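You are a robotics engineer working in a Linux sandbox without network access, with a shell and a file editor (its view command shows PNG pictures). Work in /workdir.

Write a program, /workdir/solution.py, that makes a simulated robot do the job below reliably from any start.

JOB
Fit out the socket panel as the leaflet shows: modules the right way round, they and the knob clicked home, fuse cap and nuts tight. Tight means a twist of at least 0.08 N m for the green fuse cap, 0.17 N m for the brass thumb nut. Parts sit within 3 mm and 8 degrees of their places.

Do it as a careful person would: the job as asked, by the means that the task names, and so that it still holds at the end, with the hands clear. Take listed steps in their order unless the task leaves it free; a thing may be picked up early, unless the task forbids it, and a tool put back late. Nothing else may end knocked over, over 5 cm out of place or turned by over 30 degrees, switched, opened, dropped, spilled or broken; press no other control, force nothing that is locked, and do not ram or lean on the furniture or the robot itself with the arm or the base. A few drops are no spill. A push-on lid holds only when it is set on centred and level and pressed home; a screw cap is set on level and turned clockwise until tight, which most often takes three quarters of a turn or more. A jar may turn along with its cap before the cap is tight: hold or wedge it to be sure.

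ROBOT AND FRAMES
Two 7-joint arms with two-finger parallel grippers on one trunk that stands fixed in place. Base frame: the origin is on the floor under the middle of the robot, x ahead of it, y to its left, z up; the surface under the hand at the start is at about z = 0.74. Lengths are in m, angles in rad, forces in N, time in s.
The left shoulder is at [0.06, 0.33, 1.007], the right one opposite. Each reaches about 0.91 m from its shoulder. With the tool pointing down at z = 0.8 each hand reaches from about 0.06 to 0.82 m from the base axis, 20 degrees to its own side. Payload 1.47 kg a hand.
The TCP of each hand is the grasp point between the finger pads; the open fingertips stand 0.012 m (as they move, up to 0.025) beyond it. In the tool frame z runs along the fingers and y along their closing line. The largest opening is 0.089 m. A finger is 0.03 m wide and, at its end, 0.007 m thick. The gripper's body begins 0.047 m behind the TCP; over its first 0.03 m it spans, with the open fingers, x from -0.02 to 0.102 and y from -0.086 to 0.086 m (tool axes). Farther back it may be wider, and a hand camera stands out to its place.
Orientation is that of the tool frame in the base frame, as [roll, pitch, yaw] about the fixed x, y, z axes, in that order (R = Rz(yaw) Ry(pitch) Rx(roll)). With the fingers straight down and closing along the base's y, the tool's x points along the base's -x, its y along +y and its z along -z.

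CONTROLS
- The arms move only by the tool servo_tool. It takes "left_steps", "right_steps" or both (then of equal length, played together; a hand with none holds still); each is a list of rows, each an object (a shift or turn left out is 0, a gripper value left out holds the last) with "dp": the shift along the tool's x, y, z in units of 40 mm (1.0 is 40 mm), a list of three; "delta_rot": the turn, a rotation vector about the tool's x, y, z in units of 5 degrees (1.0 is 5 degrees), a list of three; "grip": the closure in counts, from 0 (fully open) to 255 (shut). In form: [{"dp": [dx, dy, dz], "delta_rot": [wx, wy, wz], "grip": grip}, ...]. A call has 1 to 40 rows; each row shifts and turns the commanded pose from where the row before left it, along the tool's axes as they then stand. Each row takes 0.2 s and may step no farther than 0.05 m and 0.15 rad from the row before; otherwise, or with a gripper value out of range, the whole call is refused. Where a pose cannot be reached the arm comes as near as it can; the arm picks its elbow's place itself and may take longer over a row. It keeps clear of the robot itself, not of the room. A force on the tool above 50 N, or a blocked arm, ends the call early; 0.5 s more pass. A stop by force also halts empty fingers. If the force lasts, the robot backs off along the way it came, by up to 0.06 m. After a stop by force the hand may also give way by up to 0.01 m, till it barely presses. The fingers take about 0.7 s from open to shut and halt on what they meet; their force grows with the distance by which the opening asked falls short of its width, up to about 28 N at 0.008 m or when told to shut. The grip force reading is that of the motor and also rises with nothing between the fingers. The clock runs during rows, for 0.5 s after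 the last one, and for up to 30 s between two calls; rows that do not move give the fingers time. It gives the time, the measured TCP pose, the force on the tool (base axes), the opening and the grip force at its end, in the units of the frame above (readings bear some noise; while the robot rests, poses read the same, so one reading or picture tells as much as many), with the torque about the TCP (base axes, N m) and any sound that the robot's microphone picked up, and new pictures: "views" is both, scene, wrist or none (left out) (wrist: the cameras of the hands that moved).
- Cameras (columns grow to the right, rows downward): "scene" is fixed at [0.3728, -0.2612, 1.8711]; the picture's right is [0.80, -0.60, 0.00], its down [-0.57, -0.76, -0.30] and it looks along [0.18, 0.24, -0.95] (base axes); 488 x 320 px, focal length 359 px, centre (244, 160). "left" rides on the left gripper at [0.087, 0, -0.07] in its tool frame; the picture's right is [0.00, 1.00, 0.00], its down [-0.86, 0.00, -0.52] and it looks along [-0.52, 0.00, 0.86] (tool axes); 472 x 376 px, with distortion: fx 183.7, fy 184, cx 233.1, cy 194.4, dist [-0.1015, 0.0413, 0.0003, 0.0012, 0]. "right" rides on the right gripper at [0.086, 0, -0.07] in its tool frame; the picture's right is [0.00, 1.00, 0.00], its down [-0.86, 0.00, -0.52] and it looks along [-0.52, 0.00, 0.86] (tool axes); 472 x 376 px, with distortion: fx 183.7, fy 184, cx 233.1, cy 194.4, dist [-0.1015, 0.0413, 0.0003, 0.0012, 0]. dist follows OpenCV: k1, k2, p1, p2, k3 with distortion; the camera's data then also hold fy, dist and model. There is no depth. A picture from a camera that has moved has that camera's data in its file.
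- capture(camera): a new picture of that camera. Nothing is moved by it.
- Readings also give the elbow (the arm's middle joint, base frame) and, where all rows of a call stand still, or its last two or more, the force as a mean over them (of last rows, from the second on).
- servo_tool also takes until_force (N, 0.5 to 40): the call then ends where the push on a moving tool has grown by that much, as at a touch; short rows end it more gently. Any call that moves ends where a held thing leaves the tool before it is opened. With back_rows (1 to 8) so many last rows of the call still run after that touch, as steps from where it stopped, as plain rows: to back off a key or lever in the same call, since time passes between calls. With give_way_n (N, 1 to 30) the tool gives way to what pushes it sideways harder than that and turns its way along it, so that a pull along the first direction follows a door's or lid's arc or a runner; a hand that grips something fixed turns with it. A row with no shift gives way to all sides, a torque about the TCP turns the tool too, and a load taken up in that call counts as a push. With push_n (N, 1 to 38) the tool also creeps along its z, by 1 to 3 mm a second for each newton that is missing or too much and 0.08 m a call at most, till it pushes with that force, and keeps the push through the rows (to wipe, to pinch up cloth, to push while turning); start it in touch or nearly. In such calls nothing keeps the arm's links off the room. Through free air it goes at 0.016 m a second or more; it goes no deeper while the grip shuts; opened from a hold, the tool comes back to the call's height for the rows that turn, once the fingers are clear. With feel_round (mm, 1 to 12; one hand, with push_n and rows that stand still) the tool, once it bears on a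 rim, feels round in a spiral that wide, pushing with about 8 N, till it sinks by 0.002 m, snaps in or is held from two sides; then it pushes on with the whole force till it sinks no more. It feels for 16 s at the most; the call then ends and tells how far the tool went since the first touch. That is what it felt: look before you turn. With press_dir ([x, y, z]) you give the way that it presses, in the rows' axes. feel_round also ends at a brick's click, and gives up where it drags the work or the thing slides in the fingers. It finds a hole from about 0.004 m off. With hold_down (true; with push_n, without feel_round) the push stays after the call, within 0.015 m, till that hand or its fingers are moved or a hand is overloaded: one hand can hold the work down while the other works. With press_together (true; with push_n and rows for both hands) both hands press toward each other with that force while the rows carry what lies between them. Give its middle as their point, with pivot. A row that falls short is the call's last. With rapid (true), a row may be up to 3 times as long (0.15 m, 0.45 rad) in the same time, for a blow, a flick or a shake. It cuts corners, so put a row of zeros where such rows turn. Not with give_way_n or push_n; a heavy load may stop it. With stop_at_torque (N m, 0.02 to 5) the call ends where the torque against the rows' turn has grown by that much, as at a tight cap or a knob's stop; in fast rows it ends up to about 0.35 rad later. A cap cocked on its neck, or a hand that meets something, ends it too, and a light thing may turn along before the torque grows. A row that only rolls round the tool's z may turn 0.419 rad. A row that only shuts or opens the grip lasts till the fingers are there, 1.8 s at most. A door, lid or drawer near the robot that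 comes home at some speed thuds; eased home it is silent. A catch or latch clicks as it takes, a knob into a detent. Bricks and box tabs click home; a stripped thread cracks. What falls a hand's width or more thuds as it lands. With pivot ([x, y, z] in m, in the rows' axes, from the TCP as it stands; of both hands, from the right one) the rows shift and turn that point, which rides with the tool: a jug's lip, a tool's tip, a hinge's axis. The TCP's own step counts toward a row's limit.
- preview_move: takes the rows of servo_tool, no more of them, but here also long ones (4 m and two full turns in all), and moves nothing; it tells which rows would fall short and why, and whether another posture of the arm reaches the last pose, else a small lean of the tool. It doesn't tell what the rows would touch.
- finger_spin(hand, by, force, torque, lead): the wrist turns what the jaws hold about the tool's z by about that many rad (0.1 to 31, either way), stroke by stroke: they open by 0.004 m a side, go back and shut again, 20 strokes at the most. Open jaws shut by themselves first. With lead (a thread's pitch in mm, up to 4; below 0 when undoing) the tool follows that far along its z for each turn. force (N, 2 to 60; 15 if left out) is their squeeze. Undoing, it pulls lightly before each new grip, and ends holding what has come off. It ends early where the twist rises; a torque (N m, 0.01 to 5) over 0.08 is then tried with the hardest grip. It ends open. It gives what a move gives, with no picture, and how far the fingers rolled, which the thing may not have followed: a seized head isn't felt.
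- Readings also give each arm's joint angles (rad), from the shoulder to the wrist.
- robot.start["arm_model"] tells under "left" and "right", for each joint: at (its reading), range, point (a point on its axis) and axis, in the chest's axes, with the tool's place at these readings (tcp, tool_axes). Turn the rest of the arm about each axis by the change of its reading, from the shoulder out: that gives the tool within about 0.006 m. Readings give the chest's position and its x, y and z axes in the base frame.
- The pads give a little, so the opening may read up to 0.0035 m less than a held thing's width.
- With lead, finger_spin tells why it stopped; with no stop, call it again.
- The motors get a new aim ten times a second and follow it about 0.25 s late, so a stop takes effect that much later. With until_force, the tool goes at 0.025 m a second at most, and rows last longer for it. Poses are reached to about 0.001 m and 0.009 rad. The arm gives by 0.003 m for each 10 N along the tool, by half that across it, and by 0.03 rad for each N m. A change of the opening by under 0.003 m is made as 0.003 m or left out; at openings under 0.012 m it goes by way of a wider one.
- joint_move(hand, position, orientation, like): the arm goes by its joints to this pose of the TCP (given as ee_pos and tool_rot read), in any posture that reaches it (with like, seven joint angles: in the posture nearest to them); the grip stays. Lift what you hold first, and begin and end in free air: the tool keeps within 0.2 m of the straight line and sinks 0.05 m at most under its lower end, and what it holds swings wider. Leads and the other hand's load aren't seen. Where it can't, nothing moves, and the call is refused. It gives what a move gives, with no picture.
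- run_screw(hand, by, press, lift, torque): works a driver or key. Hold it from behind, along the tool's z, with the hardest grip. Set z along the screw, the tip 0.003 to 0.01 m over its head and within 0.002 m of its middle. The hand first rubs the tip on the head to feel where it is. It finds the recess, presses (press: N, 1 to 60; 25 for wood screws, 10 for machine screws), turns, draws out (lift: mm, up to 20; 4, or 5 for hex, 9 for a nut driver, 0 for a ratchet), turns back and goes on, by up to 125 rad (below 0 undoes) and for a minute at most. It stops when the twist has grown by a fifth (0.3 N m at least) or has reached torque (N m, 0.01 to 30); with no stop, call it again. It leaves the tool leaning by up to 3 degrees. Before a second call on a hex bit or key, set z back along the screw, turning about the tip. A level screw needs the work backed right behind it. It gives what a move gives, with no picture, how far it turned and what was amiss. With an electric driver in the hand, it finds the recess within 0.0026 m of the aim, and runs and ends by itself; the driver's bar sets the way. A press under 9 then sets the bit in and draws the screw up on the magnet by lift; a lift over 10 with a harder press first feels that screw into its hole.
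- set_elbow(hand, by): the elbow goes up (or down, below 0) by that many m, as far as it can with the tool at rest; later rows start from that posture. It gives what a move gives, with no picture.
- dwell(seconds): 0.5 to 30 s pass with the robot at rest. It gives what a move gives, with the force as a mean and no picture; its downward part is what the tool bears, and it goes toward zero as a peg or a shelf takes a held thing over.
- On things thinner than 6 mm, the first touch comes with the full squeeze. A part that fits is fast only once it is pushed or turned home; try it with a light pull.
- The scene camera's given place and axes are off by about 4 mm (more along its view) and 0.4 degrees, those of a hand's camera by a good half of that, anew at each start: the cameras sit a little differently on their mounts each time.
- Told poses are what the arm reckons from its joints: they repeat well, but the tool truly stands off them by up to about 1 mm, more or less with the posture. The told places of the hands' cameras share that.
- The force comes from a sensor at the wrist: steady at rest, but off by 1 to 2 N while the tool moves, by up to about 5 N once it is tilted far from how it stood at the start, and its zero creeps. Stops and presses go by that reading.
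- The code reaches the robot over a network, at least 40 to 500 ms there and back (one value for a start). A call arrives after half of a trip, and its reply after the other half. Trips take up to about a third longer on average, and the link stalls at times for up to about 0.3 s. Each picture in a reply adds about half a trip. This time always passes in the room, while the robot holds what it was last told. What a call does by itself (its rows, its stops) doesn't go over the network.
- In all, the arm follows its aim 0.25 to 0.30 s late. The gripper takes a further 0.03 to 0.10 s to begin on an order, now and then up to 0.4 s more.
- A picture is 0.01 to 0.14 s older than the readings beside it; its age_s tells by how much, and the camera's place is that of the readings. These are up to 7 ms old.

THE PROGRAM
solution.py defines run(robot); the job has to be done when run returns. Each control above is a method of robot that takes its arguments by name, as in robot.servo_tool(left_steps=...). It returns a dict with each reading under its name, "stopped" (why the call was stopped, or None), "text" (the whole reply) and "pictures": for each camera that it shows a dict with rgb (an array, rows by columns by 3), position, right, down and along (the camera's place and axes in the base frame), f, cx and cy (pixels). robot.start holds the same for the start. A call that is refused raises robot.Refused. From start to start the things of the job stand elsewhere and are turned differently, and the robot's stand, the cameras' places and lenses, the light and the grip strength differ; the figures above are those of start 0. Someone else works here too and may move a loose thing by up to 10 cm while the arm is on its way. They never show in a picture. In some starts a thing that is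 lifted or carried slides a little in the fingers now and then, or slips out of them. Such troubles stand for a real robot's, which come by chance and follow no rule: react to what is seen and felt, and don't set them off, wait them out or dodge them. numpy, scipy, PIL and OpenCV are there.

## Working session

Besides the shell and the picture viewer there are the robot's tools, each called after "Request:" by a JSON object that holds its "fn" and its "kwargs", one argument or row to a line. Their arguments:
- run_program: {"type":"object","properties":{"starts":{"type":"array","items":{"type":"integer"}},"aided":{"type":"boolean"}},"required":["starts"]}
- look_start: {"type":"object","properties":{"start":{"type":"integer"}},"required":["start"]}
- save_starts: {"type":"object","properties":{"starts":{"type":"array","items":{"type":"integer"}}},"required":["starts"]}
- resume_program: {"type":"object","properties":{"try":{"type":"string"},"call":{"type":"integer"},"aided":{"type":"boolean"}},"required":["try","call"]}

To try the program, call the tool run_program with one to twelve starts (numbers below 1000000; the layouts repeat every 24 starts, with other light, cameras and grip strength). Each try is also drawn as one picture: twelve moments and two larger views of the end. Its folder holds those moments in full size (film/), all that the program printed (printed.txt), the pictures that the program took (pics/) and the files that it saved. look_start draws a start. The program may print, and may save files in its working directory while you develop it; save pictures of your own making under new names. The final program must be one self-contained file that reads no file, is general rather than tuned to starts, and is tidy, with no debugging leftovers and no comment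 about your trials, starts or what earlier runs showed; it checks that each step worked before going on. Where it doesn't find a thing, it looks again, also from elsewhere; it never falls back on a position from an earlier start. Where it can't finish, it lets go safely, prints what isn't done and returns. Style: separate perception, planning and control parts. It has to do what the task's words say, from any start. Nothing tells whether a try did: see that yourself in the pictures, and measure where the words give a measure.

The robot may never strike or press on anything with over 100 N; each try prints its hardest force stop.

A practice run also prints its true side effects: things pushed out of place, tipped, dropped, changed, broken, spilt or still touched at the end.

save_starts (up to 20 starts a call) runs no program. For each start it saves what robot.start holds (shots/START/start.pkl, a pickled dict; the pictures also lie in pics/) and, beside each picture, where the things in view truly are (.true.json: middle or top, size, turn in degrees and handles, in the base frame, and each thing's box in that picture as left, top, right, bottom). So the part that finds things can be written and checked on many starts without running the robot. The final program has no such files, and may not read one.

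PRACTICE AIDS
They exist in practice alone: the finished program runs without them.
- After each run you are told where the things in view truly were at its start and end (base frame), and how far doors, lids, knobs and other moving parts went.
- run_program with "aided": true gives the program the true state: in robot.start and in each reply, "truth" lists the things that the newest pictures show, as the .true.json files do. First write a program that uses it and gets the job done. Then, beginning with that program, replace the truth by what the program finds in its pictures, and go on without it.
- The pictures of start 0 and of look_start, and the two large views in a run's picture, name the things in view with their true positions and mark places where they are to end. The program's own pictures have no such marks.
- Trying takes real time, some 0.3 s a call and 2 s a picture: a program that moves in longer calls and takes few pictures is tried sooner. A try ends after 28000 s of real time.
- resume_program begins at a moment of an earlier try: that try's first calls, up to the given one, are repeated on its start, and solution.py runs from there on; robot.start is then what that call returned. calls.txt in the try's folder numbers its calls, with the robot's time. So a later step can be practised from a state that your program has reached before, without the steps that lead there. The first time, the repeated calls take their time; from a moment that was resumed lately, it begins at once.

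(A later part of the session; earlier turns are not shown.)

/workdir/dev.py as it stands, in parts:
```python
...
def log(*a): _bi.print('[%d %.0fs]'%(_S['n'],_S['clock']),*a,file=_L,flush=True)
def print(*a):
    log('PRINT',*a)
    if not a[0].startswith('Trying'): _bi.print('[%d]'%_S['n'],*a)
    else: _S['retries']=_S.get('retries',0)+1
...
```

```bash
cd /workdir && cat src/40_control.py src/15_things.py src/17_hand.py; cat lg.sh
```

```text
# ======================================================================================================
# Control
# ======================================================================================================

STILL = {"dp": [0, 0, 0]}


class Mishap(Exception):
    """Something has not gone as planned; the step may be tried again."""


class Arm:
    """One arm. aim is the pose that it has been asked for, pose the one that it reads."""

    def __init__(self, robot, side):
        self.robot, self.side = robot, side
        self.mount, self.camera = np.zeros(6), None
        self.parked, self.heard = False, ""
        self._read(robot.start)
        self.aim = self.pose
        self.chain = Chain(robot.start, side, self.pose)
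        self.start_view = self._view(robot.start)

    def _read(self, reply):
        angles, place = reply[self.side + "_tool_rot"], reply[self.side + "_ee_pos"]
        self.pose = Pose(Rotation.from_euler("xyz", angles).as_matrix(), place)
        self.joints = np.array(reply[self.side + "_joint angles"])
        self.opening = reply[self.side + "_gripper_width"]
        self.heard += " " + str(reply.get("heard", ""))
        self.stopped = reply["stopped"]
        self.parked = False
        if self.stopped:
            self.aim = self.pose

    def _view(self, reply):
        view = View(reply["pictures"][self.side], self.mount, self.pose, self.opening)
        self.camera = self.pose.inverse() * view.pose
        return view

    def _stop(self):
        return Mishap(f"the {self.side} arm was {self.stopped.split(';')[0]}")

    def look(self):
        return self._view(self.robot.capture(camera=self.side))

    def rows(self, rows, **options):
        """Plays the rows; tells whether they ran to their end."""
        for first in range(0, len(rows), 40):
            self._read(self.robot.servo_tool(**{self.side + "_steps": rows[first:first + 40]}, **options))
            if self.stopped:
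                return False
        return True

    def _straight(self, goal, step=0.04):
        """The rows that take the aim straight to the goal."""
        change, self.aim = self.aim.inverse() * goal, goal
        turning = turn_vector(change.R)
        count = int(max(np.linalg.norm(change.p) / step, np.linalg.norm(turning) / 0.13)) + 1
        return [{"dp": (turn(-k * turning / count) @ change.p / count / 0.04).tolist(),
                 "delta_rot": (turning / count / (5 * DEG)).tolist()} for k in range(count)]

    def _rolling(self, angle, step=0.4):
        """The rows that roll the aim about the tool's z."""
        self.aim, count = self.aim * Pose(turn(angle * EZ)), int(abs(angle) / step) + 1
        return [{"delta_rot": [0, 0, angle / count / (5 * DEG)]}] * count

    def go(self, goal, step=0.04, rest=0, **options):
        """Moves straight to the goal; tells whether it came there without a stop."""
        return self.rows(self._straight(goal, step) + [STILL] * rest, **options)

    def move(self, goal, **options):
        if not self.go(goal, **options):
            raise self._stop()

    def rise(self, by=HOVER):
        self.move(self.aim.shifted(by * EZ), step=0.02)

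    def _joint_move(self, pose, joints, splits=2):
        """One move by the joints; where the robot refuses it, it is made in two halves."""
        try:
            self.aim = pose
            self._read(self.robot.joint_move(hand=self.side, position=pose.p.tolist(), like=joints.tolist(),
                                             orientation=Rotation.from_matrix(pose.R).as_euler("xyz").tolist()))
        except self.robot.Refused as refusal:
            self.aim = self.pose
            if not splits:
                raise Mishap(f"the {self.side} arm refused a move: {refusal}") from None
            halfway = (self.joints + joints) / 2
            self._joint_move(self.chain.follow(halfway)[0], halfway, splits - 1)
            if not self.stopped:
                self._joint_move(pose, joints, splits - 1)

    def swing(self, goal, joints):
        """Goes to the goal by the joints, to end in this posture. If something is in the way, it goes back."""
        before = self.pose, self.joints
        self._joint_move(goal, joints)
        if self.stopped:
            stop = self._stop()
            if "left the tool" not in self.stopped:
                self._joint_move(*before)
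            raise stop

    def trim(self, goal, shift=1.3 * MM, angle=0.7 * DEG, tries=2):
        """Takes out what the arm stands off the goal."""
        def off_by(most_shift, most_angle):
            return (np.linalg.norm((self.pose.p - goal.p) * (1, 1, 0.5)) > most_shift
                    or np.linalg.norm(turn_vector(self.pose.R.T @ goal.R)) > most_angle)

        for _ in range(tries):
            if off_by(shift, angle):
                self.aim = self.pose
                self.move(goal, rest=1)
        if off_by(4 * MM, 3 * DEG):
            self.aim = self.pose
            raise Mishap(f"the {self.side} arm falls short of its goal")

    def feel_down(self, goal, force=4, step=4 * MM):
        """Goes to the goal unless it touches something first; tells whether it did touch."""
        if self.go(goal, step=step, until_force=force):
            return False
        if "force" not in self.stopped:
            raise self._stop()
        return True

    def _push(self, seconds, **options):
        down = self.pose.R.T @ -EZ
        self.rows([STILL] * round(seconds / 0.2), press_dir=down.round(4).tolist(), **options)
        self.aim = self.pose

    def feel_in(self, force, radius):
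        """Feels round on a rim until the held part sinks in."""
        self._push(1, push_n=force, feel_round=radius)
        if not self.stopped:
            self.ease_off()

    def press(self, force, seconds):
        """Presses down, giving way to all sides."""
        self._push(seconds, push_n=force, give_way_n=min(force, 2))

    def ease_off(self):
        self.press(1, 1.6)

    def set_opening(self, opening):
        self.rows([{"grip": closure(opening)}])

    def reach_round(self, goal, opening, lift):
        """Opens the fingers and rolls them, lifted, to the goal; tells whether they came there."""
        back = twist(self.side, self.aim) - twist(self.side, goal)
        rows = [{"grip": closure(opening)}] + self._straight(goal.shifted(lift * EZ) * Pose(turn(-back * EZ)))
        return self.rows(rows + [STILL] + self._rolling(back) + self._straight(goal) + [STILL])

    def wring(self, angle, sink, step, torque):
        """Shuts the fingers and rolls them clockwise; gives how far, and whether the twist has risen to torque.

        Both are done in one call, so that the twist counts from its reading with the fingers open.
        """
        before = twist(self.side, self.pose)
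        rows = [{"grip": closure(0)}] + self._straight(self.aim.shifted(-sink * EZ)) + self._rolling(angle, step)
        self.rows(rows, stop_at_torque=torque)
        return before - twist(self.side, self.pose), "torque" in (self.stopped or "")


def closure(opening):
    return int(np.clip(round(255 * (1 - opening / FULL_OPENING)), 0, 255))
@dataclass(eq=False)
class Kind:
    """A kind of part.

    colour is in units of the bench top's. marks are the discs (x, y, diameter, shade) on its face, at
    height face; bore is the diameter of a hole in its foot alone. While it is being fitted, the fingers
    must stay grip_height over its foot.
    """
    name: str
    solids: list
    colour: tuple
    grip_height: float
    marks: list = ()
    face: float = 0.0
    windows: list = ()
    round: bool = False
    bore: float = 0.0

    def __post_init__(self):
        outlines = [(circle(size, self.face, x, y, 12), shade) for x, y, size, shade in self.marks if size > 5]
        outlines += [(loop, 0) for loop in self.windows]
        self.shape = Shape(self.solids, outlines, spacing=(4 if self.windows else 2) * MM)
        self.body = Shape(self.solids[:1])
        self.size = self.body.high - self.body.low
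        self.skin = surface_points(self.solids[:1], (12 if self.windows else 8) * MM)


def switch(name, colour):
    rocker = np.vstack([rectangle(24, 15, 31), rectangle(24, 15, 33.4) + np.outer([-1, 1, 1, -1], 1.5 * MM * EZ)])
    return Kind(name, [block(32, 22, 0, 31), Solid(rocker)], colour, 19, [(7, 0, 6.5, -1)], 32.6)


PANEL_HEIGHT, BAY_DEPTH, PLATE_THICKNESS = 30, 16, 8
WIDE_ROW, NARROW_ROW = 33.5, -33.5
COLUMNS = [142.5 - 57 * k for k in range(6)]
STUDS = [(x, y) for y in (-190, 190) for x in (NARROW_ROW, WIDE_ROW)]
BAYS = ([rectangle(42.8, 42.8, PANEL_HEIGHT, WIDE_ROW, y) for y in COLUMNS[1:]]
        + [rectangle(32.8, 22.8, PANEL_HEIGHT, NARROW_ROW, y) for y in COLUMNS[:1] + COLUMNS[2:]]
        + [circle(18.6, PANEL_HEIGHT, NARROW_ROW, COLUMNS[1])])
PANEL = Shape([block(138, 420, 0, PANEL_HEIGHT), cylinder(18.4, PANEL_HEIGHT, 48, WIDE_ROW, COLUMNS[0])],
              [(loop, -1) for loop in BAYS], spacing=3 * MM)
PANEL_FITTINGS = Shape([cylinder(6, PANEL_HEIGHT, 50, x, y) for x, y in STUDS]
                       + [block(24, 464, 0, 8), block(12, 36, 0, 22, 30, -226)])
RACK = Shape([block(160, 9, 0, 12, 42, y) for y in (-113, 113)] + [block(12, 220, 0, 6, 42)])

WHITE, CREAM = (1.25, 1.23, 1.22), (1.16, 1.08, 0.9)
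MODULE_BODY = block(42, 42, 0, 32)
DIAL = [(r * np.cos(a), r * np.sin(a), 2.2, 1) for a in np.arange(-135, 136, 27) * DEG for r in (14.7, 17.3)]
PORTS = [(x, y, 5, -0.5) for x in (3.5, -7.5) for y in (-5, 0, 5)]
STUD_HOLES = [circle(7, PLATE_THICKNESS, 0, y, 8) for y in (-190, 190)]

SOCKET = Kind("socket", [MODULE_BODY], WHITE, 19, [(10, 0, 8, -1), (-8, 9, 5.6, -1), (-8, -9, 5.6, -1)], 32)
CHARGER = Kind("charger", [MODULE_BODY], (0.43, 0.47, 0.57), 19, PORTS + [(14, 0, 5, 1)], 32)
TIMER = Kind("timer", [MODULE_BODY, cylinder(6, 32, 42)], (0.23, 0.4, 0.68), 19, DIAL, 32)
WHITE_SWITCH = switch("white switch", WHITE)
RED_SWITCH = switch("red switch", (0.82, 0.24, 0.24))
PILOT = Kind("pilot light", [Solid(np.vstack([circle(18, 0), circle(18, 29.5), circle(12, 33)]))],
             (1.0, 0.6, 0.24), 18.5, round=True)
KNOB = Kind("timer knob", [cylinder(24, 0, 16)], (0.26, 0.28, 0.32), 3, round=True, bore=7)
FUSE = Kind("fuse", [cylinder(6, 0, 32)], (1.15, 1.07, 1.0), 20.5, round=True)
FUSE_STAND = Kind("fuse stand", [block(40, 40, 0, 14), cylinder(6, 14, 36)], (0.78, 0.62, 0.42), 3)
FUSE_IN_STAND = Pose(p=4 * MM * EZ)
CAP = Kind("fuse cap", [cylinder(24.8, 0, 27.5)], (0.22, 0.54, 0.34), 12, round=True, bore=19)
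NUT = Kind("thumb nut", [cylinder(24.8, 0, 13)], (0.68, 0.55, 0.19), 3, round=True)
NARROW_PLATE = Kind("narrow plate", [block(46, 410, 0, PLATE_THICKNESS)], CREAM, 1, windows=(
    [rectangle(34, 24, PLATE_THICKNESS, 0, y) for y in COLUMNS[:1] + COLUMNS[2:]]
    + [circle(20, PLATE_THICKNESS, 0, COLUMNS[1])] + STUD_HOLES))
WIDE_PLATE = Kind("wide plate", [block(56, 410, 0, PLATE_THICKNESS)], CREAM, 1, windows=(
    [rectangle(44, 44, PLATE_THICKNESS, 0, y) for y in COLUMNS[1:]]
    + [circle(28, PLATE_THICKNESS, 0, COLUMNS[0])] + STUD_HOLES))
PLATES = (NARROW_PLATE, WIDE_PLATE)


@dataclass(eq=False)
class Part:
    """A part where it was last seen.

    sure tells that its way round is known, perched that it has fallen onto or against something.
    stand is the part that it stands in.
    """
    kind: Kind
    pose: Pose
    match: float = 1.0
    sure: bool = False
    views: list = field(default_factory=list)
    perched: bool = False
    stand: object = None

    @property
    def centre(self):
        return self.pose(self.kind.body.centre)

    @property
    def corners(self):
        return self.pose(self.kind.shape.corners)

    @property
    def upright(self):
        return self.pose.R[2, 2] > 0.9


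@dataclass(eq=False)
class Seat:
    """A place of the leaflet, in mm in the panel's frame.

    The part's foot passes rim on its way in and ends at foot; within entered of that it has found its way.
    A thread has so many turns of this pitch, and is tight at this torque.
    """
    kind: Kind
    x: float
    y: float
    foot: float
    rim: float
    entered: float
    fastening: str
    torque: float = 0.0
    pitch: float = 0.0
    turns: int = 0

    @property
    def pose(self):
        return Pose(p=np.array([self.x, self.y, self.foot]) * MM)

    def __str__(self):
        return f"the {self.kind.name} at {self.y:.0f} mm in the {'wide' if self.x > 0 else 'narrow'} row"


def bay(kind, row, column):
    return Seat(kind, row, COLUMNS[column], PANEL_HEIGHT - BAY_DEPTH, PANEL_HEIGHT, 12, "click")


LEAFLET = ([bay(SOCKET, WIDE_ROW, column) for column in (2, 3, 4)]
           + [bay(CHARGER, WIDE_ROW, 5), bay(TIMER, WIDE_ROW, 1)]
           + [bay(WHITE_SWITCH, NARROW_ROW, column) for column in (5, 4, 3, 2)]
           + [bay(PILOT, NARROW_ROW, 1), bay(RED_SWITCH, NARROW_ROW, 0)]
           + [Seat(KNOB, WIDE_ROW, COLUMNS[1], 47, 56, 6, "click"),
              Seat(FUSE, WIDE_ROW, COLUMNS[0], 30, 48, 9, "loose"),
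              Seat(CAP, WIDE_ROW, COLUMNS[0], 39, 62, 7.5, "thread", 0.08, 2, 3),
              Seat(NARROW_PLATE, NARROW_ROW, 0, 30, 50, 2.5, "loose"),
              Seat(WIDE_PLATE, WIDE_ROW, 0, 30, 67, 2.5, "loose")]
           + [Seat(NUT, x, y, 38, 50, 14, "thread", 0.17, 0.8, 6) for x, y in STUDS])


FULL_OPENING = 0.0887


def fingertip(opening):
    """How far the fingertips stand beyond the TCP at this opening."""
    return float(np.interp(opening / MM, [0, 10, 30, 40, 51, 61, 75, 89],
                           [24.5, 25.4, 25.3, 24.3, 23.0, 21.4, 17.4, 12.4])) * MM


def finger_solids(opening, _known={}):
    """The fingers and their links in the tool's frame."""
    key = round(opening / MM * 2)
    if key not in _known:
        gap, tip = key / 4, fingertip(opening) / MM
        _known[key] = []
        for side in (-1, 1):
            link = [rectangle(32, 20, tip - 42, 0, side * (gap + 10)), rectangle(40, 50, -47, 0, side * 40)]
            _known[key] += [block(30, 7, tip - 18, tip, 0, side * (gap + 3.5)),
                            block(30, 14, tip - 42, tip - 18, 0, side * (gap + 7)), Solid(np.vstack(link))]
    return _known[key]


HAND_BODY = surface_points([block(44, 172, -77, -47), block(48, 56, -100, -47, 82), block(80, 130, -150, -77),
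                            cylinder(100, -300, -150)], 22 * MM)


def finger_points(opening, _known={}):
    key = round(opening / MM)
    if key not in _known:
        solids = finger_solids(key * MM)
        edges = Shape(solids[0:2] + solids[3:5], spacing=5 * MM)
        _known[key] = np.vstack([edges.points, edges.corners, solids[2].corners, solids[5].corners])
    return _known[key]
#!/bin/bash
# lg.sh run [from to] : condensed log
awk -v a=${2:-0} -v b=${3:-99999} '{n=substr($1,2)+0} n>=a && n<=b' runs/$1/log.txt | sed "s/stopped in row \([0-9]*\) ([a-z]* hand)/row\1/; s/.press_dir.: \[[^]]*\], //; s/  */ /g; s/\[ /[/g; s/TRUE-err/T/; s/.hardest press[^']*., //; s/.stops so far[^']*.,* *//; s/servo //; s/^\[\([0-9]*\) [0-9]*s\]/\1/; s/'//g; s/until_force/uf/; s/give_way_n/gw/" | if [ -z "$Q" ]; then sed "s/ q \[[^]]*\]//"; else cat; fi | if [ -z "$ALL" ]; then grep -v "TRIM\|^[0-9]* [lr] [0-9]* p .*w[0-9.]* *$\|^[0-9]* joint . 0 p .*w[0-9.]* *$"; else cat; fi
```

```bash
cd /workdir && sed -n 265,335p runs/027_start24/log.txt | cut -c1-260
```

```text
[180 297s]     servo l 3  p [406.3 -44.  797.8] F [ 0.3 -0.2  0. ] w32.1 q [ 46  21   1 119  -1  39   3] 
[180 297s] TRIM d[-0.1 -0.3  0.2] r[-0.15, -0.1, -0.08] -> d[-0.1 -0.3  0.2] r[-0.15, -0.1, -0.08]
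[181 297s]   view 26 left
[181 297s] HELD 0.41 tool d [0.3 0.  0. ] r [-0.  0.  0.] TRUE-err [-1.5  1.8  0.2] yaw -61.0 tilt 89 foot 0.77
[182 299s]     servo l 6 {'until_force': 5} p [406.6 -44.3 775. ] F [ 0.1 -0.1 -0.2] w32.1 q [ 46  24   1 120  -1  36   3] 
[183 301s]     servo l 8 {'until_force': 3} p [406.4 -44.  767.4] F [-0.2 -0.1  0.6] w32.1 q [ 46  25   1 120  -1  35   3] ['stopped in row 7 (left hand): TOUCH']
[184 302s]     servo l 1  p [406.4 -44.  767.4] F [-0.1 -0.2  0. ] w44.0 q [ 46  25   1 120  -1  35   3] 
[185 303s]     servo l 3  p [406.2 -43.8 812.6] F [ 0.2 -0.2 -0.1] w44.0 q [ 46  20   2 119  -1  41   3] 
[185 303s] PLAN right (395.8 -33.4 770.0 tw135 ln-18) w32/46  -> (347.7 -18.4 765.6 tw105 ln72) relay 1.25
[186 306s]     joint l 0  p [329.9 329.6 999.8] F [ 0.2 -0.2  0.2] w44.0 q [  0 -42   0 147   0  75   0] 
[186 306s] TRIM d[-0.1 -0.4 -0.2] r[-0.09, 0.0, -0.11] -> d[-0.1 -0.4 -0.2] r[-0.09, 0.0, -0.11]
[187 307s]     servo r 1  p [ 330.2 -329.8 1000.4] F [0.1 0.8 1.1] w46.1 q [  0 -42   0 147   0  75   0] 
[188 310s]     joint r 0  p [395.9 -33.4 815.6] F [0.1 0.9 0.5] w46.1 q [ 46  11   2 131 -28  42 -65] 
[188 310s] TRIM d[0.1 0.  0.6] r[-0.22, -0.09, -0.2] -> d[0.1 0.  0.6] r[-0.22, -0.09, -0.2]
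[189 310s]   view 27 right
[189 310s] AGAIN True 0.58/0.92 d[ 1.2 -1.4 -0. ] r[0.0, 0.0, -0.86] TRUE-err [-0.1  0.5 -0. ] yaw 134.0 tilt 90 foot 0.74
[190 311s]     servo r 2  p [397.8 -35.2 795.5] F [0.3 0.8 0.8] w46.1 q [ 46  14   1 131 -30  40 -63] 
[190 311s] TRIM d[ 0.6 -0.6  0.4] r[-0.14, -0.01, 0.14] -> d[ 0.6 -0.6  0.4] r[-0.14, -0.01, 0.14]
[191 314s]     servo r 7 {'until_force': 5} p [396.5 -34.  770.2] F [0.4 1.4 0.8] w46.1 q [ 46  18   1 131 -32  36 -60] 
[192 316s]     servo r 1  p [397.2 -34.4 770.6] F [0.3 1.  0.5] w32.1 q [ 46  18   1 131 -32  36 -61] 
[193 317s]     servo r 2  p [397.1 -34.6 799.9] F [0.2 1.1 0.3] w22.8 q [ 46  13   2 131 -30  40 -63] 
[194 317s]     servo r 7  p [397.1 -34.5 800.2] F [0.2 1.2 0.6] w0.0 q [ 46  13   2 131 -30  40 -63] ['stopped in row 1 (right hand): the held thing left the tool']
[194 317s] PRINT Trying again: the right arm was stopped in row 1 (right hand): the held thing left the tool.
[195 318s]     servo r 2  p [397.4 -34.7 830.3] F [0.1 0.8 0.5] w0.0 q [ 45   9   3 131 -27  44 -66] 
[196 321s]     joint r 0  p [ 329.7 -329.9  999.8] F [0.  0.2 0.7] w0.0 q [  0 -42   0 147   0  75   0] 
[196 321s] TRIM d[-0.3  0.1 -0.2] r[-0.02, -0.11, -0.17] -> d[-0.3  0.1 -0.2] r[-0.02, -0.11, -0.17]
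[197 322s]     servo l 1  p [329.8 329.6 999.7] F [ 0.2  0.  -0.2] w88.8 q [  0 -42   0 147   0  75   0] 
[198 324s]     joint l 0  p [410.3 -45.1 903.2] F [ 0.6  0.8 -0.5] w88.8 q [ 44   5   6 126 -15  38  45] 
[198 324s] TRIM d[-0.1 -0.6 -1.2] r[0.33, 0.02, 0.07] -> d[-0.1 -0.6 -1.2] r[0.33, 0.02, 0.07]
[199 324s]   view 28 left
[200 326s]     joint l 0  p [329.4 330.  999.9] F [ 0.2 -0.2  0.2] w88.8 q [  0 -42   0 147   0  75   0] 
[200 326s] TRIM d[-0.6  0.  -0.1] r[-0.38, -0.17, -0.12] -> d[-0.6  0.  -0.1] r[-0.38, -0.17, -0.12]
[201 327s]     servo r 1  p [ 329.9 -330.2 1000.1] F [-0.1  0.5  0.6] w88.8 q [  0 -42   0 147   0  75   0] 
[202 329s]     joint r 0  p [392.5   4.6 896.7] F [0.2 0.7 0.9] w88.8 q [ 39   5   6 123  -1  52 -59] 
[202 329s] TRIM d[-0.2 -0.  -0.3] r[0.16, -0.17, 0.19] -> d[-0.2 -0.  -0.3] r[0.16, -0.17, 0.19]
[203 329s]   view 29 right
[204 332s]     joint r 0  p [ 330.  -330.8 1000.4] F [0.  0.5 0.9] w88.8 q [  0 -42   0 147   0  75   0] 
[204 332s] TRIM d[ 0.  -0.8  0.4] r[0.21, 0.11, -0.0] -> d[ 0.  -0.8  0.4] r[0.21, 0.11, -0.0]
[205 334s]     joint l 0  p [404.6 -48.7 903.8] F [-0.1  0.2  0.1] w88.8 q [ 39   6   6 125  16  40 -57] 
[205 334s] TRIM d[ 0.5 -0.6 -0.3] r[-0.07, 0.03, 0.09] -> d[ 0.5 -0.6 -0.3] r[-0.07, 0.03, 0.09]
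[206 334s]   view 30 left
[206 334s] SEARCHED white switch  [('0.53', '', array([608.1, 348.2, 751. ]), 'TRUE-err [-0.6  0.7 -0. ] yaw 48.0 tilt 90 foot 0.74'), ('0.52', '', array([532. , 363.6, 751. ]), 'TRUE-err [0.3 2.5 0. ] yaw 172.0 tilt 90 foot 0.74'), ('0.47', '', array([403.2, 
[207 338s]     joint l 0  p [ 330.2  329.5 1000.3] F [ 0.3 -0.3  0.4] w88.8 q [  0 -42   0 147   0  75   0] 
[207 338s] TRIM d[ 0.2 -0.5  0.3] r[-0.09, -0.17, 0.17] -> d[ 0.2 -0.5  0.3] r[-0.09, -0.17, 0.17]
[208 340s]     joint r 0  p [401.2 -30.1 813.8] F [-0.3  0.6  0.9] w88.8 q [ 45  16   1 123 -17  50 -47] 
[208 340s] TRIM d[-0.1  0.1  0.1] r[-0.23, 0.14, 0.14] -> d[-0.1  0.1  0.1] r[-0.23, 0.14, 0.14]
[209 340s]   view 31 right
[209 340s] AGAIN True 0.58/0.70 d[ 0.5 -0.9 -0. ] r[0.0, 0.0, -0.23] TRUE-err [-0.   0.8  0. ] yaw 115.0 tilt 90 foot 0.74
[209 340s] ORIENT True [-0.4  0.9  0. ] [ 0.9  0.4 -0. ]
[209 340s] PLAN right (399.5 -30.7 770.0 tw115 ln-18) w32/46  -> (347.7 -58.4 765.6 tw105 ln72) relay 1.26
[210 342s]     servo r 1  p [401.  -30.3 813.8] F [-0.1  0.9  0.9] w46.3 q [ 45  16   1 123 -17  50 -46] 
[211 343s]     joint r 0  p [399.5 -31.1 814.7] F [-0.4  0.9  0.8] w46.3 q [ 46  15   2 125 -23  50 -51] 
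[211 343s] TRIM d[ 0.  -0.4 -0.3] r[0.04, -0.07, 0.01] -> d[ 0.  -0.4 -0.3] r[0.04, -0.07, 0.01]
[212 343s]   view 32 right
[212 343s] AGAIN True 0.62/0.74 d[-0.5  1.2 -0. ] r[-0.0, -0.0, 0.26] TRUE-err [-0.7  2.   0. ] yaw 115.0 tilt 90 foot 0.74
[213 344s]     servo r 2  p [398.4 -29.6 794.9] F [0.  1.  0.5] w46.3 q [ 46  18   2 125 -24  47 -49] 
[213 344s] TRIM d[-0.4 -0.  -0.2] r[0.15, -0.03, -0.26] -> d[-0.4 -0.  -0.2] r[0.15, -0.03, -0.26]
[214 346s]     servo r 7 {'until_force': 5} p [398.9 -30.1 769.6] F [0.1 0.6 0.9] w46.3 q [ 46  21   1 125 -25  44 -48] 
[215 347s]     servo r 1  p [399.  -29.7 770.3] F [0.4 0.4 3.1] w32.1 q [ 46  21   1 125 -25  43 -48] 
[216 348s]     servo r 2  p [398.9 -30.2 799.8] F [0.4 0.6 0.3] w32.1 q [ 46  17   2 125 -24  47 -50] 
[217 351s]     servo r 7  p [397.8 -29.4 930.2] F [0.2 0.7 0.6] w32.1 q [ 45   4   5 118 -18  66 -57] 
[218 352s]     joint r 0  p [323.3 -70.4 846.4] F [0.  0.3 1.7] w0.0 q [ 35   9   1 126  15  69 -92] ['heard: thud', 'stopped (right hand): the held thing left the tool']
[218 352s] PRINT Trying again: the right arm was stopped (right hand): the held thing left the tool.
[219 353s]     servo r 2  p [322.5 -71.  876.3] F [-0.1  0.3  1.8] w0.0 q [ 35   6   1 125  14  73 -91] ['heard: thud']
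[220 355s]     servo r 1  p [322.6 -70.9 876.2] F [-0.2  0.4  1.9] w88.8 q [ 35   6   1 125  14  73 -91] 
[221 357s]     joint r 0  p [388.8 -94.2 886.1] F [-0.6  0.4  2. ] w88.8 q [  20   22    2  107   24   90 -152] 
[221 357s] TRIM d[ 0.3 -0.1  0.1] r[0.02, -0.03, -0.01] -> d[ 0.3 -0.1  0.1] r[0.02, -0.03, -0.01]
[222 357s]   view 33 right
[223 359s]     joint r 0  p [309.5 -69.7 904.5] F [ 0.2 -0.2  0.7] w88.8 q [  39  -15    0  144   18   54 -108] 
[223 359s] TRIM d[-0.6 -0.  -0.2] r[-0.13, -0.26, 0.25] -> d[-0.6 -0.  -0.2] r[-0.13, -0.26, 0.25]
[224 359s]   view 34 right
```

```bash
cd /workdir && cat > slips.py <<'E'
import glob,re,sys
tot={}; 
for f in sorted(glob.glob('runs/*/log.txt')):
    r=f.split('/')[1]
    if r[:3] not in ('015','016','017','018','019','023','027'): continue
    plan=None
    L=open(f).read().split('\n')
    for i,l in enumerate(L):
        if ' PLAN ' in l:
            plan=l; pi=i
            k='tip' if 'ln72' in l or 'ln65' in l else 'seat' if 'SEATS' in l else 'relay'
            tot.setdefault(k,[0,0])[0]+=1
        if 'PRINT' in l and ('left the tool' in l or 'slipped' in l):
            tot[k][1]+=1
            print(r, re.sub(r'\(([-\d.]+ ){3}','(',plan)[:90], '|', l.split(']')[0])
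print(tot)
E
python3 slips.py
```

```text
015_start2 [306 538s] PLAN left (tw246 ln-18) w18/32  -> (tw75 ln72) relay 1.31 | [316 554s
015_start2 [547 1066s] PLAN right (tw90 ln-0) w46/60  -> (tw90 ln0) SEATS 0.08 | [557 1081s
015_start2 [597 1141s] PLAN right (tw90 ln0) w56/70  -> (tw90 ln0) SEATS 0.34 | [604 1152s
017_start11 [416 799s] PLAN right (tw150 ln-18) w18/32  -> (tw105 ln72) relay 1.27 | [427 821s
017_start11 [617 1248s] PLAN left (tw-90 ln8) w56/70  -> (tw-90 ln8) SEATS 0.40 | [624 1261s
017_start11 [677 1536s] PLAN right (tw14 ln10) w25/39  -> (tw45 ln10) relay 1.09 | [684 1548s
017_start12 [83 174s] PLAN right (tw67 ln0) w42/56  -> (tw90 ln0) SEATS 0.05 | [92 186s
017_start12 [433 953s] PLAN left (tw-90 ln8) w56/70  -> (tw-90 ln8) SEATS 0.40 | [442 968s
017_start12 [618 1785s] PLAN right (tw-14 ln10) w25/39  -> (tw45 ln10) relay 1.08 | [628 1804s
017_start12 [633 1813s] PLAN right (tw15 ln-0) w25/39  -> (tw15 ln-0) relay 1.06 | [643 1833s
017_start13 [359 792s] PLAN left (tw15 ln-0) w22/36  -> (tw0 ln-0) SEATS 0.02 | [369 812s
017_start6 [287 552s] PLAN left (tw255 ln0) w32/46  -> (tw90 ln0) SEATS 0.05 | [297 570s
017_start6 [518 1524s] PLAN right (tw-0 ln0) w25/39  -> (tw45 ln0) relay 1.05 | [526 1539s
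017_start6 [599 1911s] PLAN left (tw-45 ln0) w25/39  -> (tw-60 ln-0) SEATS 0.02 | [606 1924s
017_start8 [132 274s] PLAN left (tw-82 ln20) w32/46  -> (tw0 ln20) relay 2.24 | [141 292s
017_start8 [150 308s] PLAN right (tw262 ln-18) w32/46  -> (tw120 ln72) relay 1.33 | [161 334s
017_start8 [640 1874s] PLAN left (tw-45 ln0) w25/39  -> (tw-60 ln0) SEATS 0.02 | [648 1891s
023_start16 [292 628s] PLAN left (tw36 ln40) w33/47  -> (tw255 ln40) relay 2.55 | [303 647s
023_start17 [116 218s] PLAN left (tw-31 ln0) w22/36  -> (tw0 ln-0) SEATS 0.04 | [124 231s
023_start17 [431 804s] PLAN left (tw-90 ln8) w56/70  -> (tw-90 ln8) SEATS 0.40 | [452 853s
023_start20 [153 280s] PLAN left (tw-24 ln-18) w32/46  -> (tw255 ln72) relay 1.28 | [162 293s
023_start20 [279 484s] PLAN left (tw104 ln30) w33/47  -> (tw255 ln30) relay 2.43 | [289 498s
023_start20 [503 870s] PLAN left (tw-0 ln20) w13/27  -> (tw-0 ln20) relay 1.23 | [512 881s
023_start20 [676 1230s] PLAN left (tw-45 ln-0) w25/39  -> (tw-15 ln-0) SEATS 0.01 | [686 1245s
023_start21 [209 382s] PLAN left (tw-2 ln0) w22/36  -> (tw0 ln-0) SEATS 0.03 | [218 394s
023_start22 [185 300s] PLAN right (tw30 ln-0) w22/36  -> (tw0 ln-0) SEATS 0.02 | [195 313s
027_start24 [185 303s] PLAN right (tw135 ln-18) w32/46  -> (tw105 ln72) relay 1.25 | [194 317s
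027_start24 [209 340s] PLAN right (tw115 ln-18) w32/46  -> (tw105 ln72) relay 1.26 | [218 352s
027_start24 [389 638s] PLAN right (tw-60 ln-18) w32/46  -> (tw105 ln72) relay 1.26 | [397 649s
027_start31 [138 284s] PLAN left (tw4 ln-0) w22/36  -> (tw0 ln-0) SEATS 0.04 | [147 299s
027_start31 [520 1014s] PLAN left (tw2 ln20) w13/27  -> (tw0 ln20) relay 1.24 | [531 1031s
027_start31 [562 1090s] PLAN right (tw13 ln10) w25/39  -> (tw45 ln10) relay 1.07 | [571 1107s
027_start31 [579 1123s] PLAN right (tw-1 ln10) w25/39  -> (tw15 ln10) relay 1.07 | [588 1139s
027_start31 [712 1459s] PLAN right (tw-0 ln20) w25/39  -> (tw0 ln20) relay 1.13 | [722 1476s
027_start31 [752 1527s] PLAN left (tw-45 ln-0) w25/39  -> (tw-15 ln-0) SEATS 0.01 | [761 1543s
027_start31 [772 1563s] PLAN left (tw-46 ln-0) w25/39  -> (tw15 ln0) SEATS 0.01 | [782 1581s
027_start31 [884 1786s] PLAN left (tw-45 ln-0) w25/39  -> (tw-45 ln0) SEATS 0.01 | [893 1804s
{'seat': [659, 18], 'tip': [106, 7], 'relay': [237, 12]}
```

```bash
cd /workdir && grep -n "PRINT\|SEARCHED\|PLAN" runs/027_start27/log.txt | sed -n 10,60p | cut -c1-200
```

```text
337:[229 422s] PLAN left (520.7 464.5 784.3 tw12 ln0) w22/36  -> (529.2 149.0 798.3 tw0 ln-0) SEATS 0.01
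369:[251 455s] PLAN left (517.6 357.2 768.9 tw264 ln50) w36/50 askew -> (378.8 11.4 768.9 tw240 ln50) relay 10.37
380:[258 467s] PRINT Trying again: the fingers met something on their way to the pilot light.
382:[259 468s] PLAN left (515.8 345.5 770.4 tw84 ln30) w36/45 askew -> (402.8 -1.4 770.4 tw255 ln30) relay 10.64
393:[266 483s] PRINT Trying again: the fingers met something on their way to the pilot light.
395:[267 484s] PLAN left (516.2 345.7 770.4 tw85 ln30) w36/50 askew -> (402.8 -1.4 770.4 tw255 ln30) relay 10.75
405:[273 491s] PRINT Trying again: the fingers met something on their way to the pilot light.
407:[274 492s] PLAN left (517.1 357.3 768.9 tw265 ln50) w36/50 askew -> (378.8 11.4 768.9 tw240 ln50) relay 10.97
417:[280 505s] PRINT Trying again: the fingers met something on their way to the pilot light.
419:[281 506s] PLAN left (517.2 356.9 768.9 tw264 ln50) w36/50 askew -> (378.8 11.4 768.9 tw240 ln50) relay 11.57
428:[286 512s] PRINT Trying again: the fingers met something on their way to the pilot light.
430:[287 514s] PLAN left (515.7 340.8 768.9 tw98 ln50) w36/50 askew -> (375.3 1.6 768.9 tw225 ln50) relay 11.76
440:[293 527s] PRINT Trying again: the fingers met something on their way to the pilot light.
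442:[294 528s] PLAN left (516.9 353.0 770.4 tw263 ln30) w36/50 askew -> (406.7 7.7 770.4 tw240 ln30) relay 11.94
452:[300 542s] PRINT Trying again: the fingers met something on their way to the pilot light.
454:[301 543s] PLAN left (516.2 345.5 770.4 tw83 ln30) w36/45 askew -> (402.8 -1.4 770.4 tw255 ln30) relay 11.84
465:[308 556s] PRINT Trying again: the fingers met something on their way to the pilot light.
467:[309 558s] PLAN left (515.9 345.7 770.4 tw85 ln30) w36/50 askew -> (402.8 -1.4 770.4 tw255 ln30) relay 11.95
477:[315 565s] PRINT Trying again: the fingers met something on their way to the pilot light.
479:[316 566s] PLAN left (517.2 357.1 768.9 tw265 ln50) w36/50 askew -> (378.8 11.4 768.9 tw240 ln50) relay 12.17
489:[322 579s] PRINT Trying again: the fingers met something on their way to the pilot light.
491:[323 580s] PLAN left (515.9 341.0 768.9 tw99 ln50) w36/50 askew -> (375.3 1.6 768.9 tw225 ln50) relay 12.36
501:[329 594s] PRINT Trying again: the fingers met something on their way to the pilot light.
503:[330 595s] PLAN left (517.2 353.1 770.4 tw264 ln30) w36/50 askew -> (406.7 7.7 770.4 tw240 ln30) relay 12.54
513:[336 608s] PRINT Trying again: the fingers met something on their way to the pilot light.
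515:[337 610s] PLAN left (519.7 351.7 768.7 tw248 ln10) w33/47  -> (396.7 6.0 768.7 tw-45 ln10) relay 12.76
526:[344 618s] PRINT Trying again: the fingers met something on their way to the pilot light.
528:[345 620s] PLAN left (515.5 340.4 769.1 tw67 ln50) w33/38  -> (374.3 2.8 769.1 tw240 ln50) relay 12.82
539:[352 633s] PRINT Trying again: the fingers met something on their way to the pilot light.
541:[353 634s] PLAN left (515.8 345.3 770.4 tw97 ln30) w36/50 askew -> (403.5 -1.3 770.4 tw-90 ln30) relay 12.52
581:[382 680s] SEARCHED pilot light  [('0.63', '', array([406.9,   4.1, 749. ]), 'TRUE-err [ 0.9  0.1 -0. ] yaw 57.0 tilt 90 foot 0.736')]
587:[384 685s] PLAN right (398.8 9.2 770.3 tw148 ln-18) w18/32  -> (378.2 -60.5 765.6 tw105 ln72) relay 1.37
612:[402 715s] PRINT SKIP the pilot light at 86 mm in the narrow row could not be fitted
615:[403 716s] PLAN left (643.4 380.9 784.3 tw-8 ln-0) w22/36  -> (529.1 263.0 798.3 tw0 ln-0) SEATS 0.02
650:[426 752s] PLAN right (671.2 -357.0 766.8 tw0 ln-0) w24/38  -> (402.7 40.0 766.8 tw45 ln-0) relay 1.08
681:[449 784s] PLAN left (403.2 39.9 768.3 tw-45 ln0) w24/38  -> (596.1 206.0 815.3 tw-15 ln-0) SEATS 0.01
713:[470 816s] PLAN left (776.0 362.1 791.8 tw46 ln10) w6/20  -> (592.6 263.0 817.8 tw0 ln10) SEATS 0.07
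748:[493 849s] PLAN left (768.6 465.8 775.0 tw14 ln10) w25/39  -> (400.5 41.3 775.0 tw-30 ln10) relay 1.11
781:[517 883s] PLAN left (403.5 40.0 777.3 tw-45 ln0) w25/39  -> (596.1 263.0 816.3 tw0 ln-0) SEATS 0.01
830:[549 956s] PLAN left (695.4 105.6 776.6 tw-88 ln-0) w46/60  -> (529.2 120.5 794.6 tw-90 ln0) SEATS 0.07
863:[572 1006s] PLAN left (774.7 108.0 782.0 tw2 ln20) w13/27  -> (690.9 105.4 782.0 tw0 ln20) relay 1.21
885:[588 1027s] PLAN left (692.4 104.9 775.2 tw-90 ln0) w56/70  -> (596.2 120.5 793.2 tw-90 ln0) SEATS 0.38
915:[608 1057s] PLAN right (739.7 -217.2 768.3 tw16 ln0) w25/39  -> (529.4 -69.5 806.3 tw30 ln-0) SEATS 0.05
988:[656 1183s] PLAN right (771.9 -159.1 769.0 tw17 ln10) w25/39  -> (400.2 37.5 769.0 tw45 ln10) relay 1.14
1014:[676 1209s] PLAN right (403.0 39.5 768.3 tw45 ln-0) w25/39  -> (596.4 -69.5 806.3 tw90 ln-0) SEATS 0.04
1081:[720 1336s] PLAN right (840.0 -137.3 770.9 tw16 ln30) w25/39  -> (402.7 36.0 770.9 tw90 ln30) relay 1.27
1108:[741 1365s] PLAN left (402.5 40.4 768.3 tw-45 ln0) w25/39  -> (529.0 310.5 806.3 tw0 ln0) SEATS 0.01
1181:[789 1491s] PLAN right (883.6 -218.5 770.5 tw15 ln40) w25/39  -> (404.3 34.1 770.5 tw105 ln40) relay 1.41
1210:[811 1524s] PLAN left (402.6 39.6 768.3 tw-45 ln0) w25/39  -> (596.0 310.5 806.3 tw-60 ln-0) SEATS 0.02
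1286:[862 1665s] PRINT Not fitted: pilot light.
```

```bash
cd /workdir && ./lg.sh 027_start27 245 268 | cut -c1-230; ./lg.sh 027_start27 345 402 | cut -c1-200; cat t3.py; ls runs/027_start27 | head -80 | tr '\n' ' '
```

```text
246 l 12 {uf: 4} p [530.2 149.5 813.5] F [-0.6 0.5 0.3] w22.0 [row5: TOUCH]
246 OFFERED d[-0. -0. 14.9] r[0.09, -0.11, 0.05]
247 l 5 {push_n: 10, feel_round: 4} p [529.6 149.3 804.4] F [0.8 0.2 0.2] w22.0 [the left went: [-0.0008, -0.0003, -0.0093], row5: SANK]
248 l 13 {push_n: 38, gw: 2} p [529.7 149.3 797.9] F [-0.4 -0.1 37.5] w22.0 [heard: snap]
249 l 8 {push_n: 1, gw: 1} p [529.5 149.3 798. ] F [3.5 -1.9 0.2] w22.0 
251 ===== the pilot light at 86 mm in the narrow row real 457
251 PLAN left (517.6 357.2 768.9 tw264 ln50) w36/50 askew -> (378.8 11.4 768.9 tw240 ln50) relay 10.37
256 view 32 left
256 AGAIN True 0.61/0.49 d[-0.6 -0. -0. ] r[0.0, 0.0, -0.04] T [0. 1.2 -0. ] yaw -21.0 tilt 90 foot 0.74
258 l 6 {uf: 5} p [516.6 357.3 778.7] F [0.1 2.1 0.3] w50.2 [row5: TOUCH]
258 PRINT Trying again: the fingers met something on their way to the pilot light.
259 PLAN left (515.8 345.5 770.4 tw84 ln30) w36/45 askew -> (402.8 -1.4 770.4 tw255 ln30) relay 10.64
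264 view 33 left
264 AGAIN True 0.62/0.51 d[0.3 -0.2 -0. ] r[0.0, 0.0, 1.43] T [0.5 1.4 -0. ] yaw -21.0 tilt 90 foot 0.74
266 l 6 {uf: 5} p [516.7 346.4 777.6] F [0.6 0.7 0.1] w45.2 [row6: TOUCH]
266 PRINT Trying again: the fingers met something on their way to the pilot light.
267 PLAN left (516.2 345.7 770.4 tw85 ln30) w36/50 askew -> (402.8 -1.4 770.4 tw255 ln30) relay 10.75
345 PLAN left (515.5 340.4 769.1 tw67 ln50) w33/38 -> (374.3 2.8 769.1 tw240 ln50) relay 12.82
350 view 45 left
350 AGAIN True 0.59/0.53 d[0.1 0.9 -0. ] r[-0.0, 0.0, -0.67] T [0.7 1.1 -0. ] yaw -21.0 tilt 90 foot 0.74
352 l 6 {uf: 5} p [516.7 342.1 789.5] F [0.3 0.8 0.4] w38.0 [row3: TOUCH]
352 PRINT Trying again: the fingers met something on their way to the pilot light.
353 PLAN left (515.8 345.3 770.4 tw97 ln30) w36/50 askew -> (403.5 -1.3 770.4 tw-90 ln30) relay 12.52
356 view 46 left
356 AGAIN True 0.58/0.49 d[-1.1 -0.7 -0. ] r[-0.0, 0.0, 4.25] T [0.1 1.5 -0. ] yaw -21.0 tilt 90 foot 0.74
358 l 6 {uf: 5} p [515.5 345.6 770.2] F [0. -0.4 0.6] w50.2 
368 view 47 left
368 HELD 0.50 tool d [0.1 -0.1 0. ] r [-0. -0. -0.] T [1.1 0.2 0.3] yaw -33.0 tilt 89 foot 0.77
369 l 6 {uf: 5} p [403.8 -0.6 778.3] F [0.3 0.9 0.9] w35.0 
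370 l 15 {uf: 3} p [404.1 -0.6 770.9] F [0.6 0.7 1.1] w35.0 [row7: TOUCH]
375 view 48 left
379 view 49 right
382 view 50 left
382 SEARCHED pilot light [(0.63, , array([406.9, 4.1, 749. ]), T [0.9 0.1 -0. ] yaw 57.0 tilt 90 foot 0.736)]
384 view 51 left
384 AGAIN True 0.66/0.74 d[-0.6 0.3 -0. ] r[-0.0, -0.0, 0.13] T [0.3 0.4 -0. ] yaw 57.0 tilt 90 foot 0.736
384 ORIENT True [-0.9 0.5 -0. ] [0.5 0.9 -0. ]
384 PLAN right (398.8 9.2 770.3 tw148 ln-18) w18/32 -> (378.2 -60.5 765.6 tw105 ln72) relay 1.37
388 view 52 right
388 AGAIN True 0.64/0.87 d[-0.7 -0.2 -0. ] r[0.0, 0.0, -0.46] T [-0.1 0.4 -0. ] yaw 57.0 tilt 90 foot 0.736
390 r 6 {uf: 5} p [398.4 9.4 770.1] F [0.4 0.8 0.6] w31.5 
398 view 53 right
398 HELD 0.64 tool d [0. 0. -0.] r [-0. 0. -0.] T [-0.2 0.4 -0.8] yaw -40.0 tilt 0 foot 0.77
399 r 6 {uf: 5} p [378.7 -60.8 773.9] F [0.3 0.6 0.3] w17.9 
400 r 8 {uf: 3} p [378.6 -60.7 766.7] F [0.1 0.6 0.1] w17.9 [row6: TOUCH]
402 PRINT SKIP the pilot light at 86 mm in the narrow row could not be fitted
from dbg import *
import sys
KINDS={k.name:k for k in list(PARTS)+[FUSE]}
# t3.py run:view:x,y,z(mm)[:r] ... crops around a point with believed parts drawn
ims=[]
for a in sys.argv[1:]:
    run,k,p,*r=a.split(':');x=load(run,'v%03d'%int(k));v=mkview(x,x['mount']);p=np.array(list(map(float,p.split(','))))*MM;r=int(r[0]) if r else 50
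    items=[(KINDS[n].shape,Pose(R,q)) for n,R,q in x['loose'] if np.linalg.norm(q-p)<.04] if r%2==0 else []
    ims.append(label(cv2.resize(draw(v,items,s=200/r,box=around(v,p,r),gain=170/np.percentile(v.image,85)),(400,400)),run[4:]+' '+k))
    print(a,[(t['name'][:14],t['centre'],t['yaw'],t['tilt']) for t in x['truth'] if np.linalg.norm(t['centre']-p)<.03])
tile(ims,min(3,len(ims)))
calls.txt film film.png log.txt pics printed.txt solution.py state00_30.bin state01_59.bin state02_81.bin state03_101.bin state04_120.bin state05_162.bin state06_184.bin state07_206.bin state08_229.bin state09_251.bin state09_403.bin state10_426.bin state11_470.bin state12_493.bin state13_549.bin state14_572.bin state15_608.bin state16_656.bin state17_720.bin state18_789.bin v000.pkl v001.pkl v002.pkl v003.pkl v004.pkl v005.pkl v006.pkl v007.pkl v008.pkl v009.pkl v010.pkl v011.pkl v012.pkl v013.pkl v014.pkl v015.pkl v016.pkl v017.pkl v018.pkl v019.pkl v020.pkl v021.pkl v022.pkl v023.pkl v024.pkl v025.pkl v026.pkl v027.pkl v028.pkl v029.pkl v030.pkl v031.pkl v032.pkl v033.pkl v034.pkl v035.pkl v036.pkl v037.pkl v038.pkl v039.pkl v040.pkl v041.pkl v042.pkl v043.pkl v044.pkl v045.pkl v046.pkl v047.pkl v048.pkl v049.pkl v050.pkl v051.pkl v052.pkl 
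```

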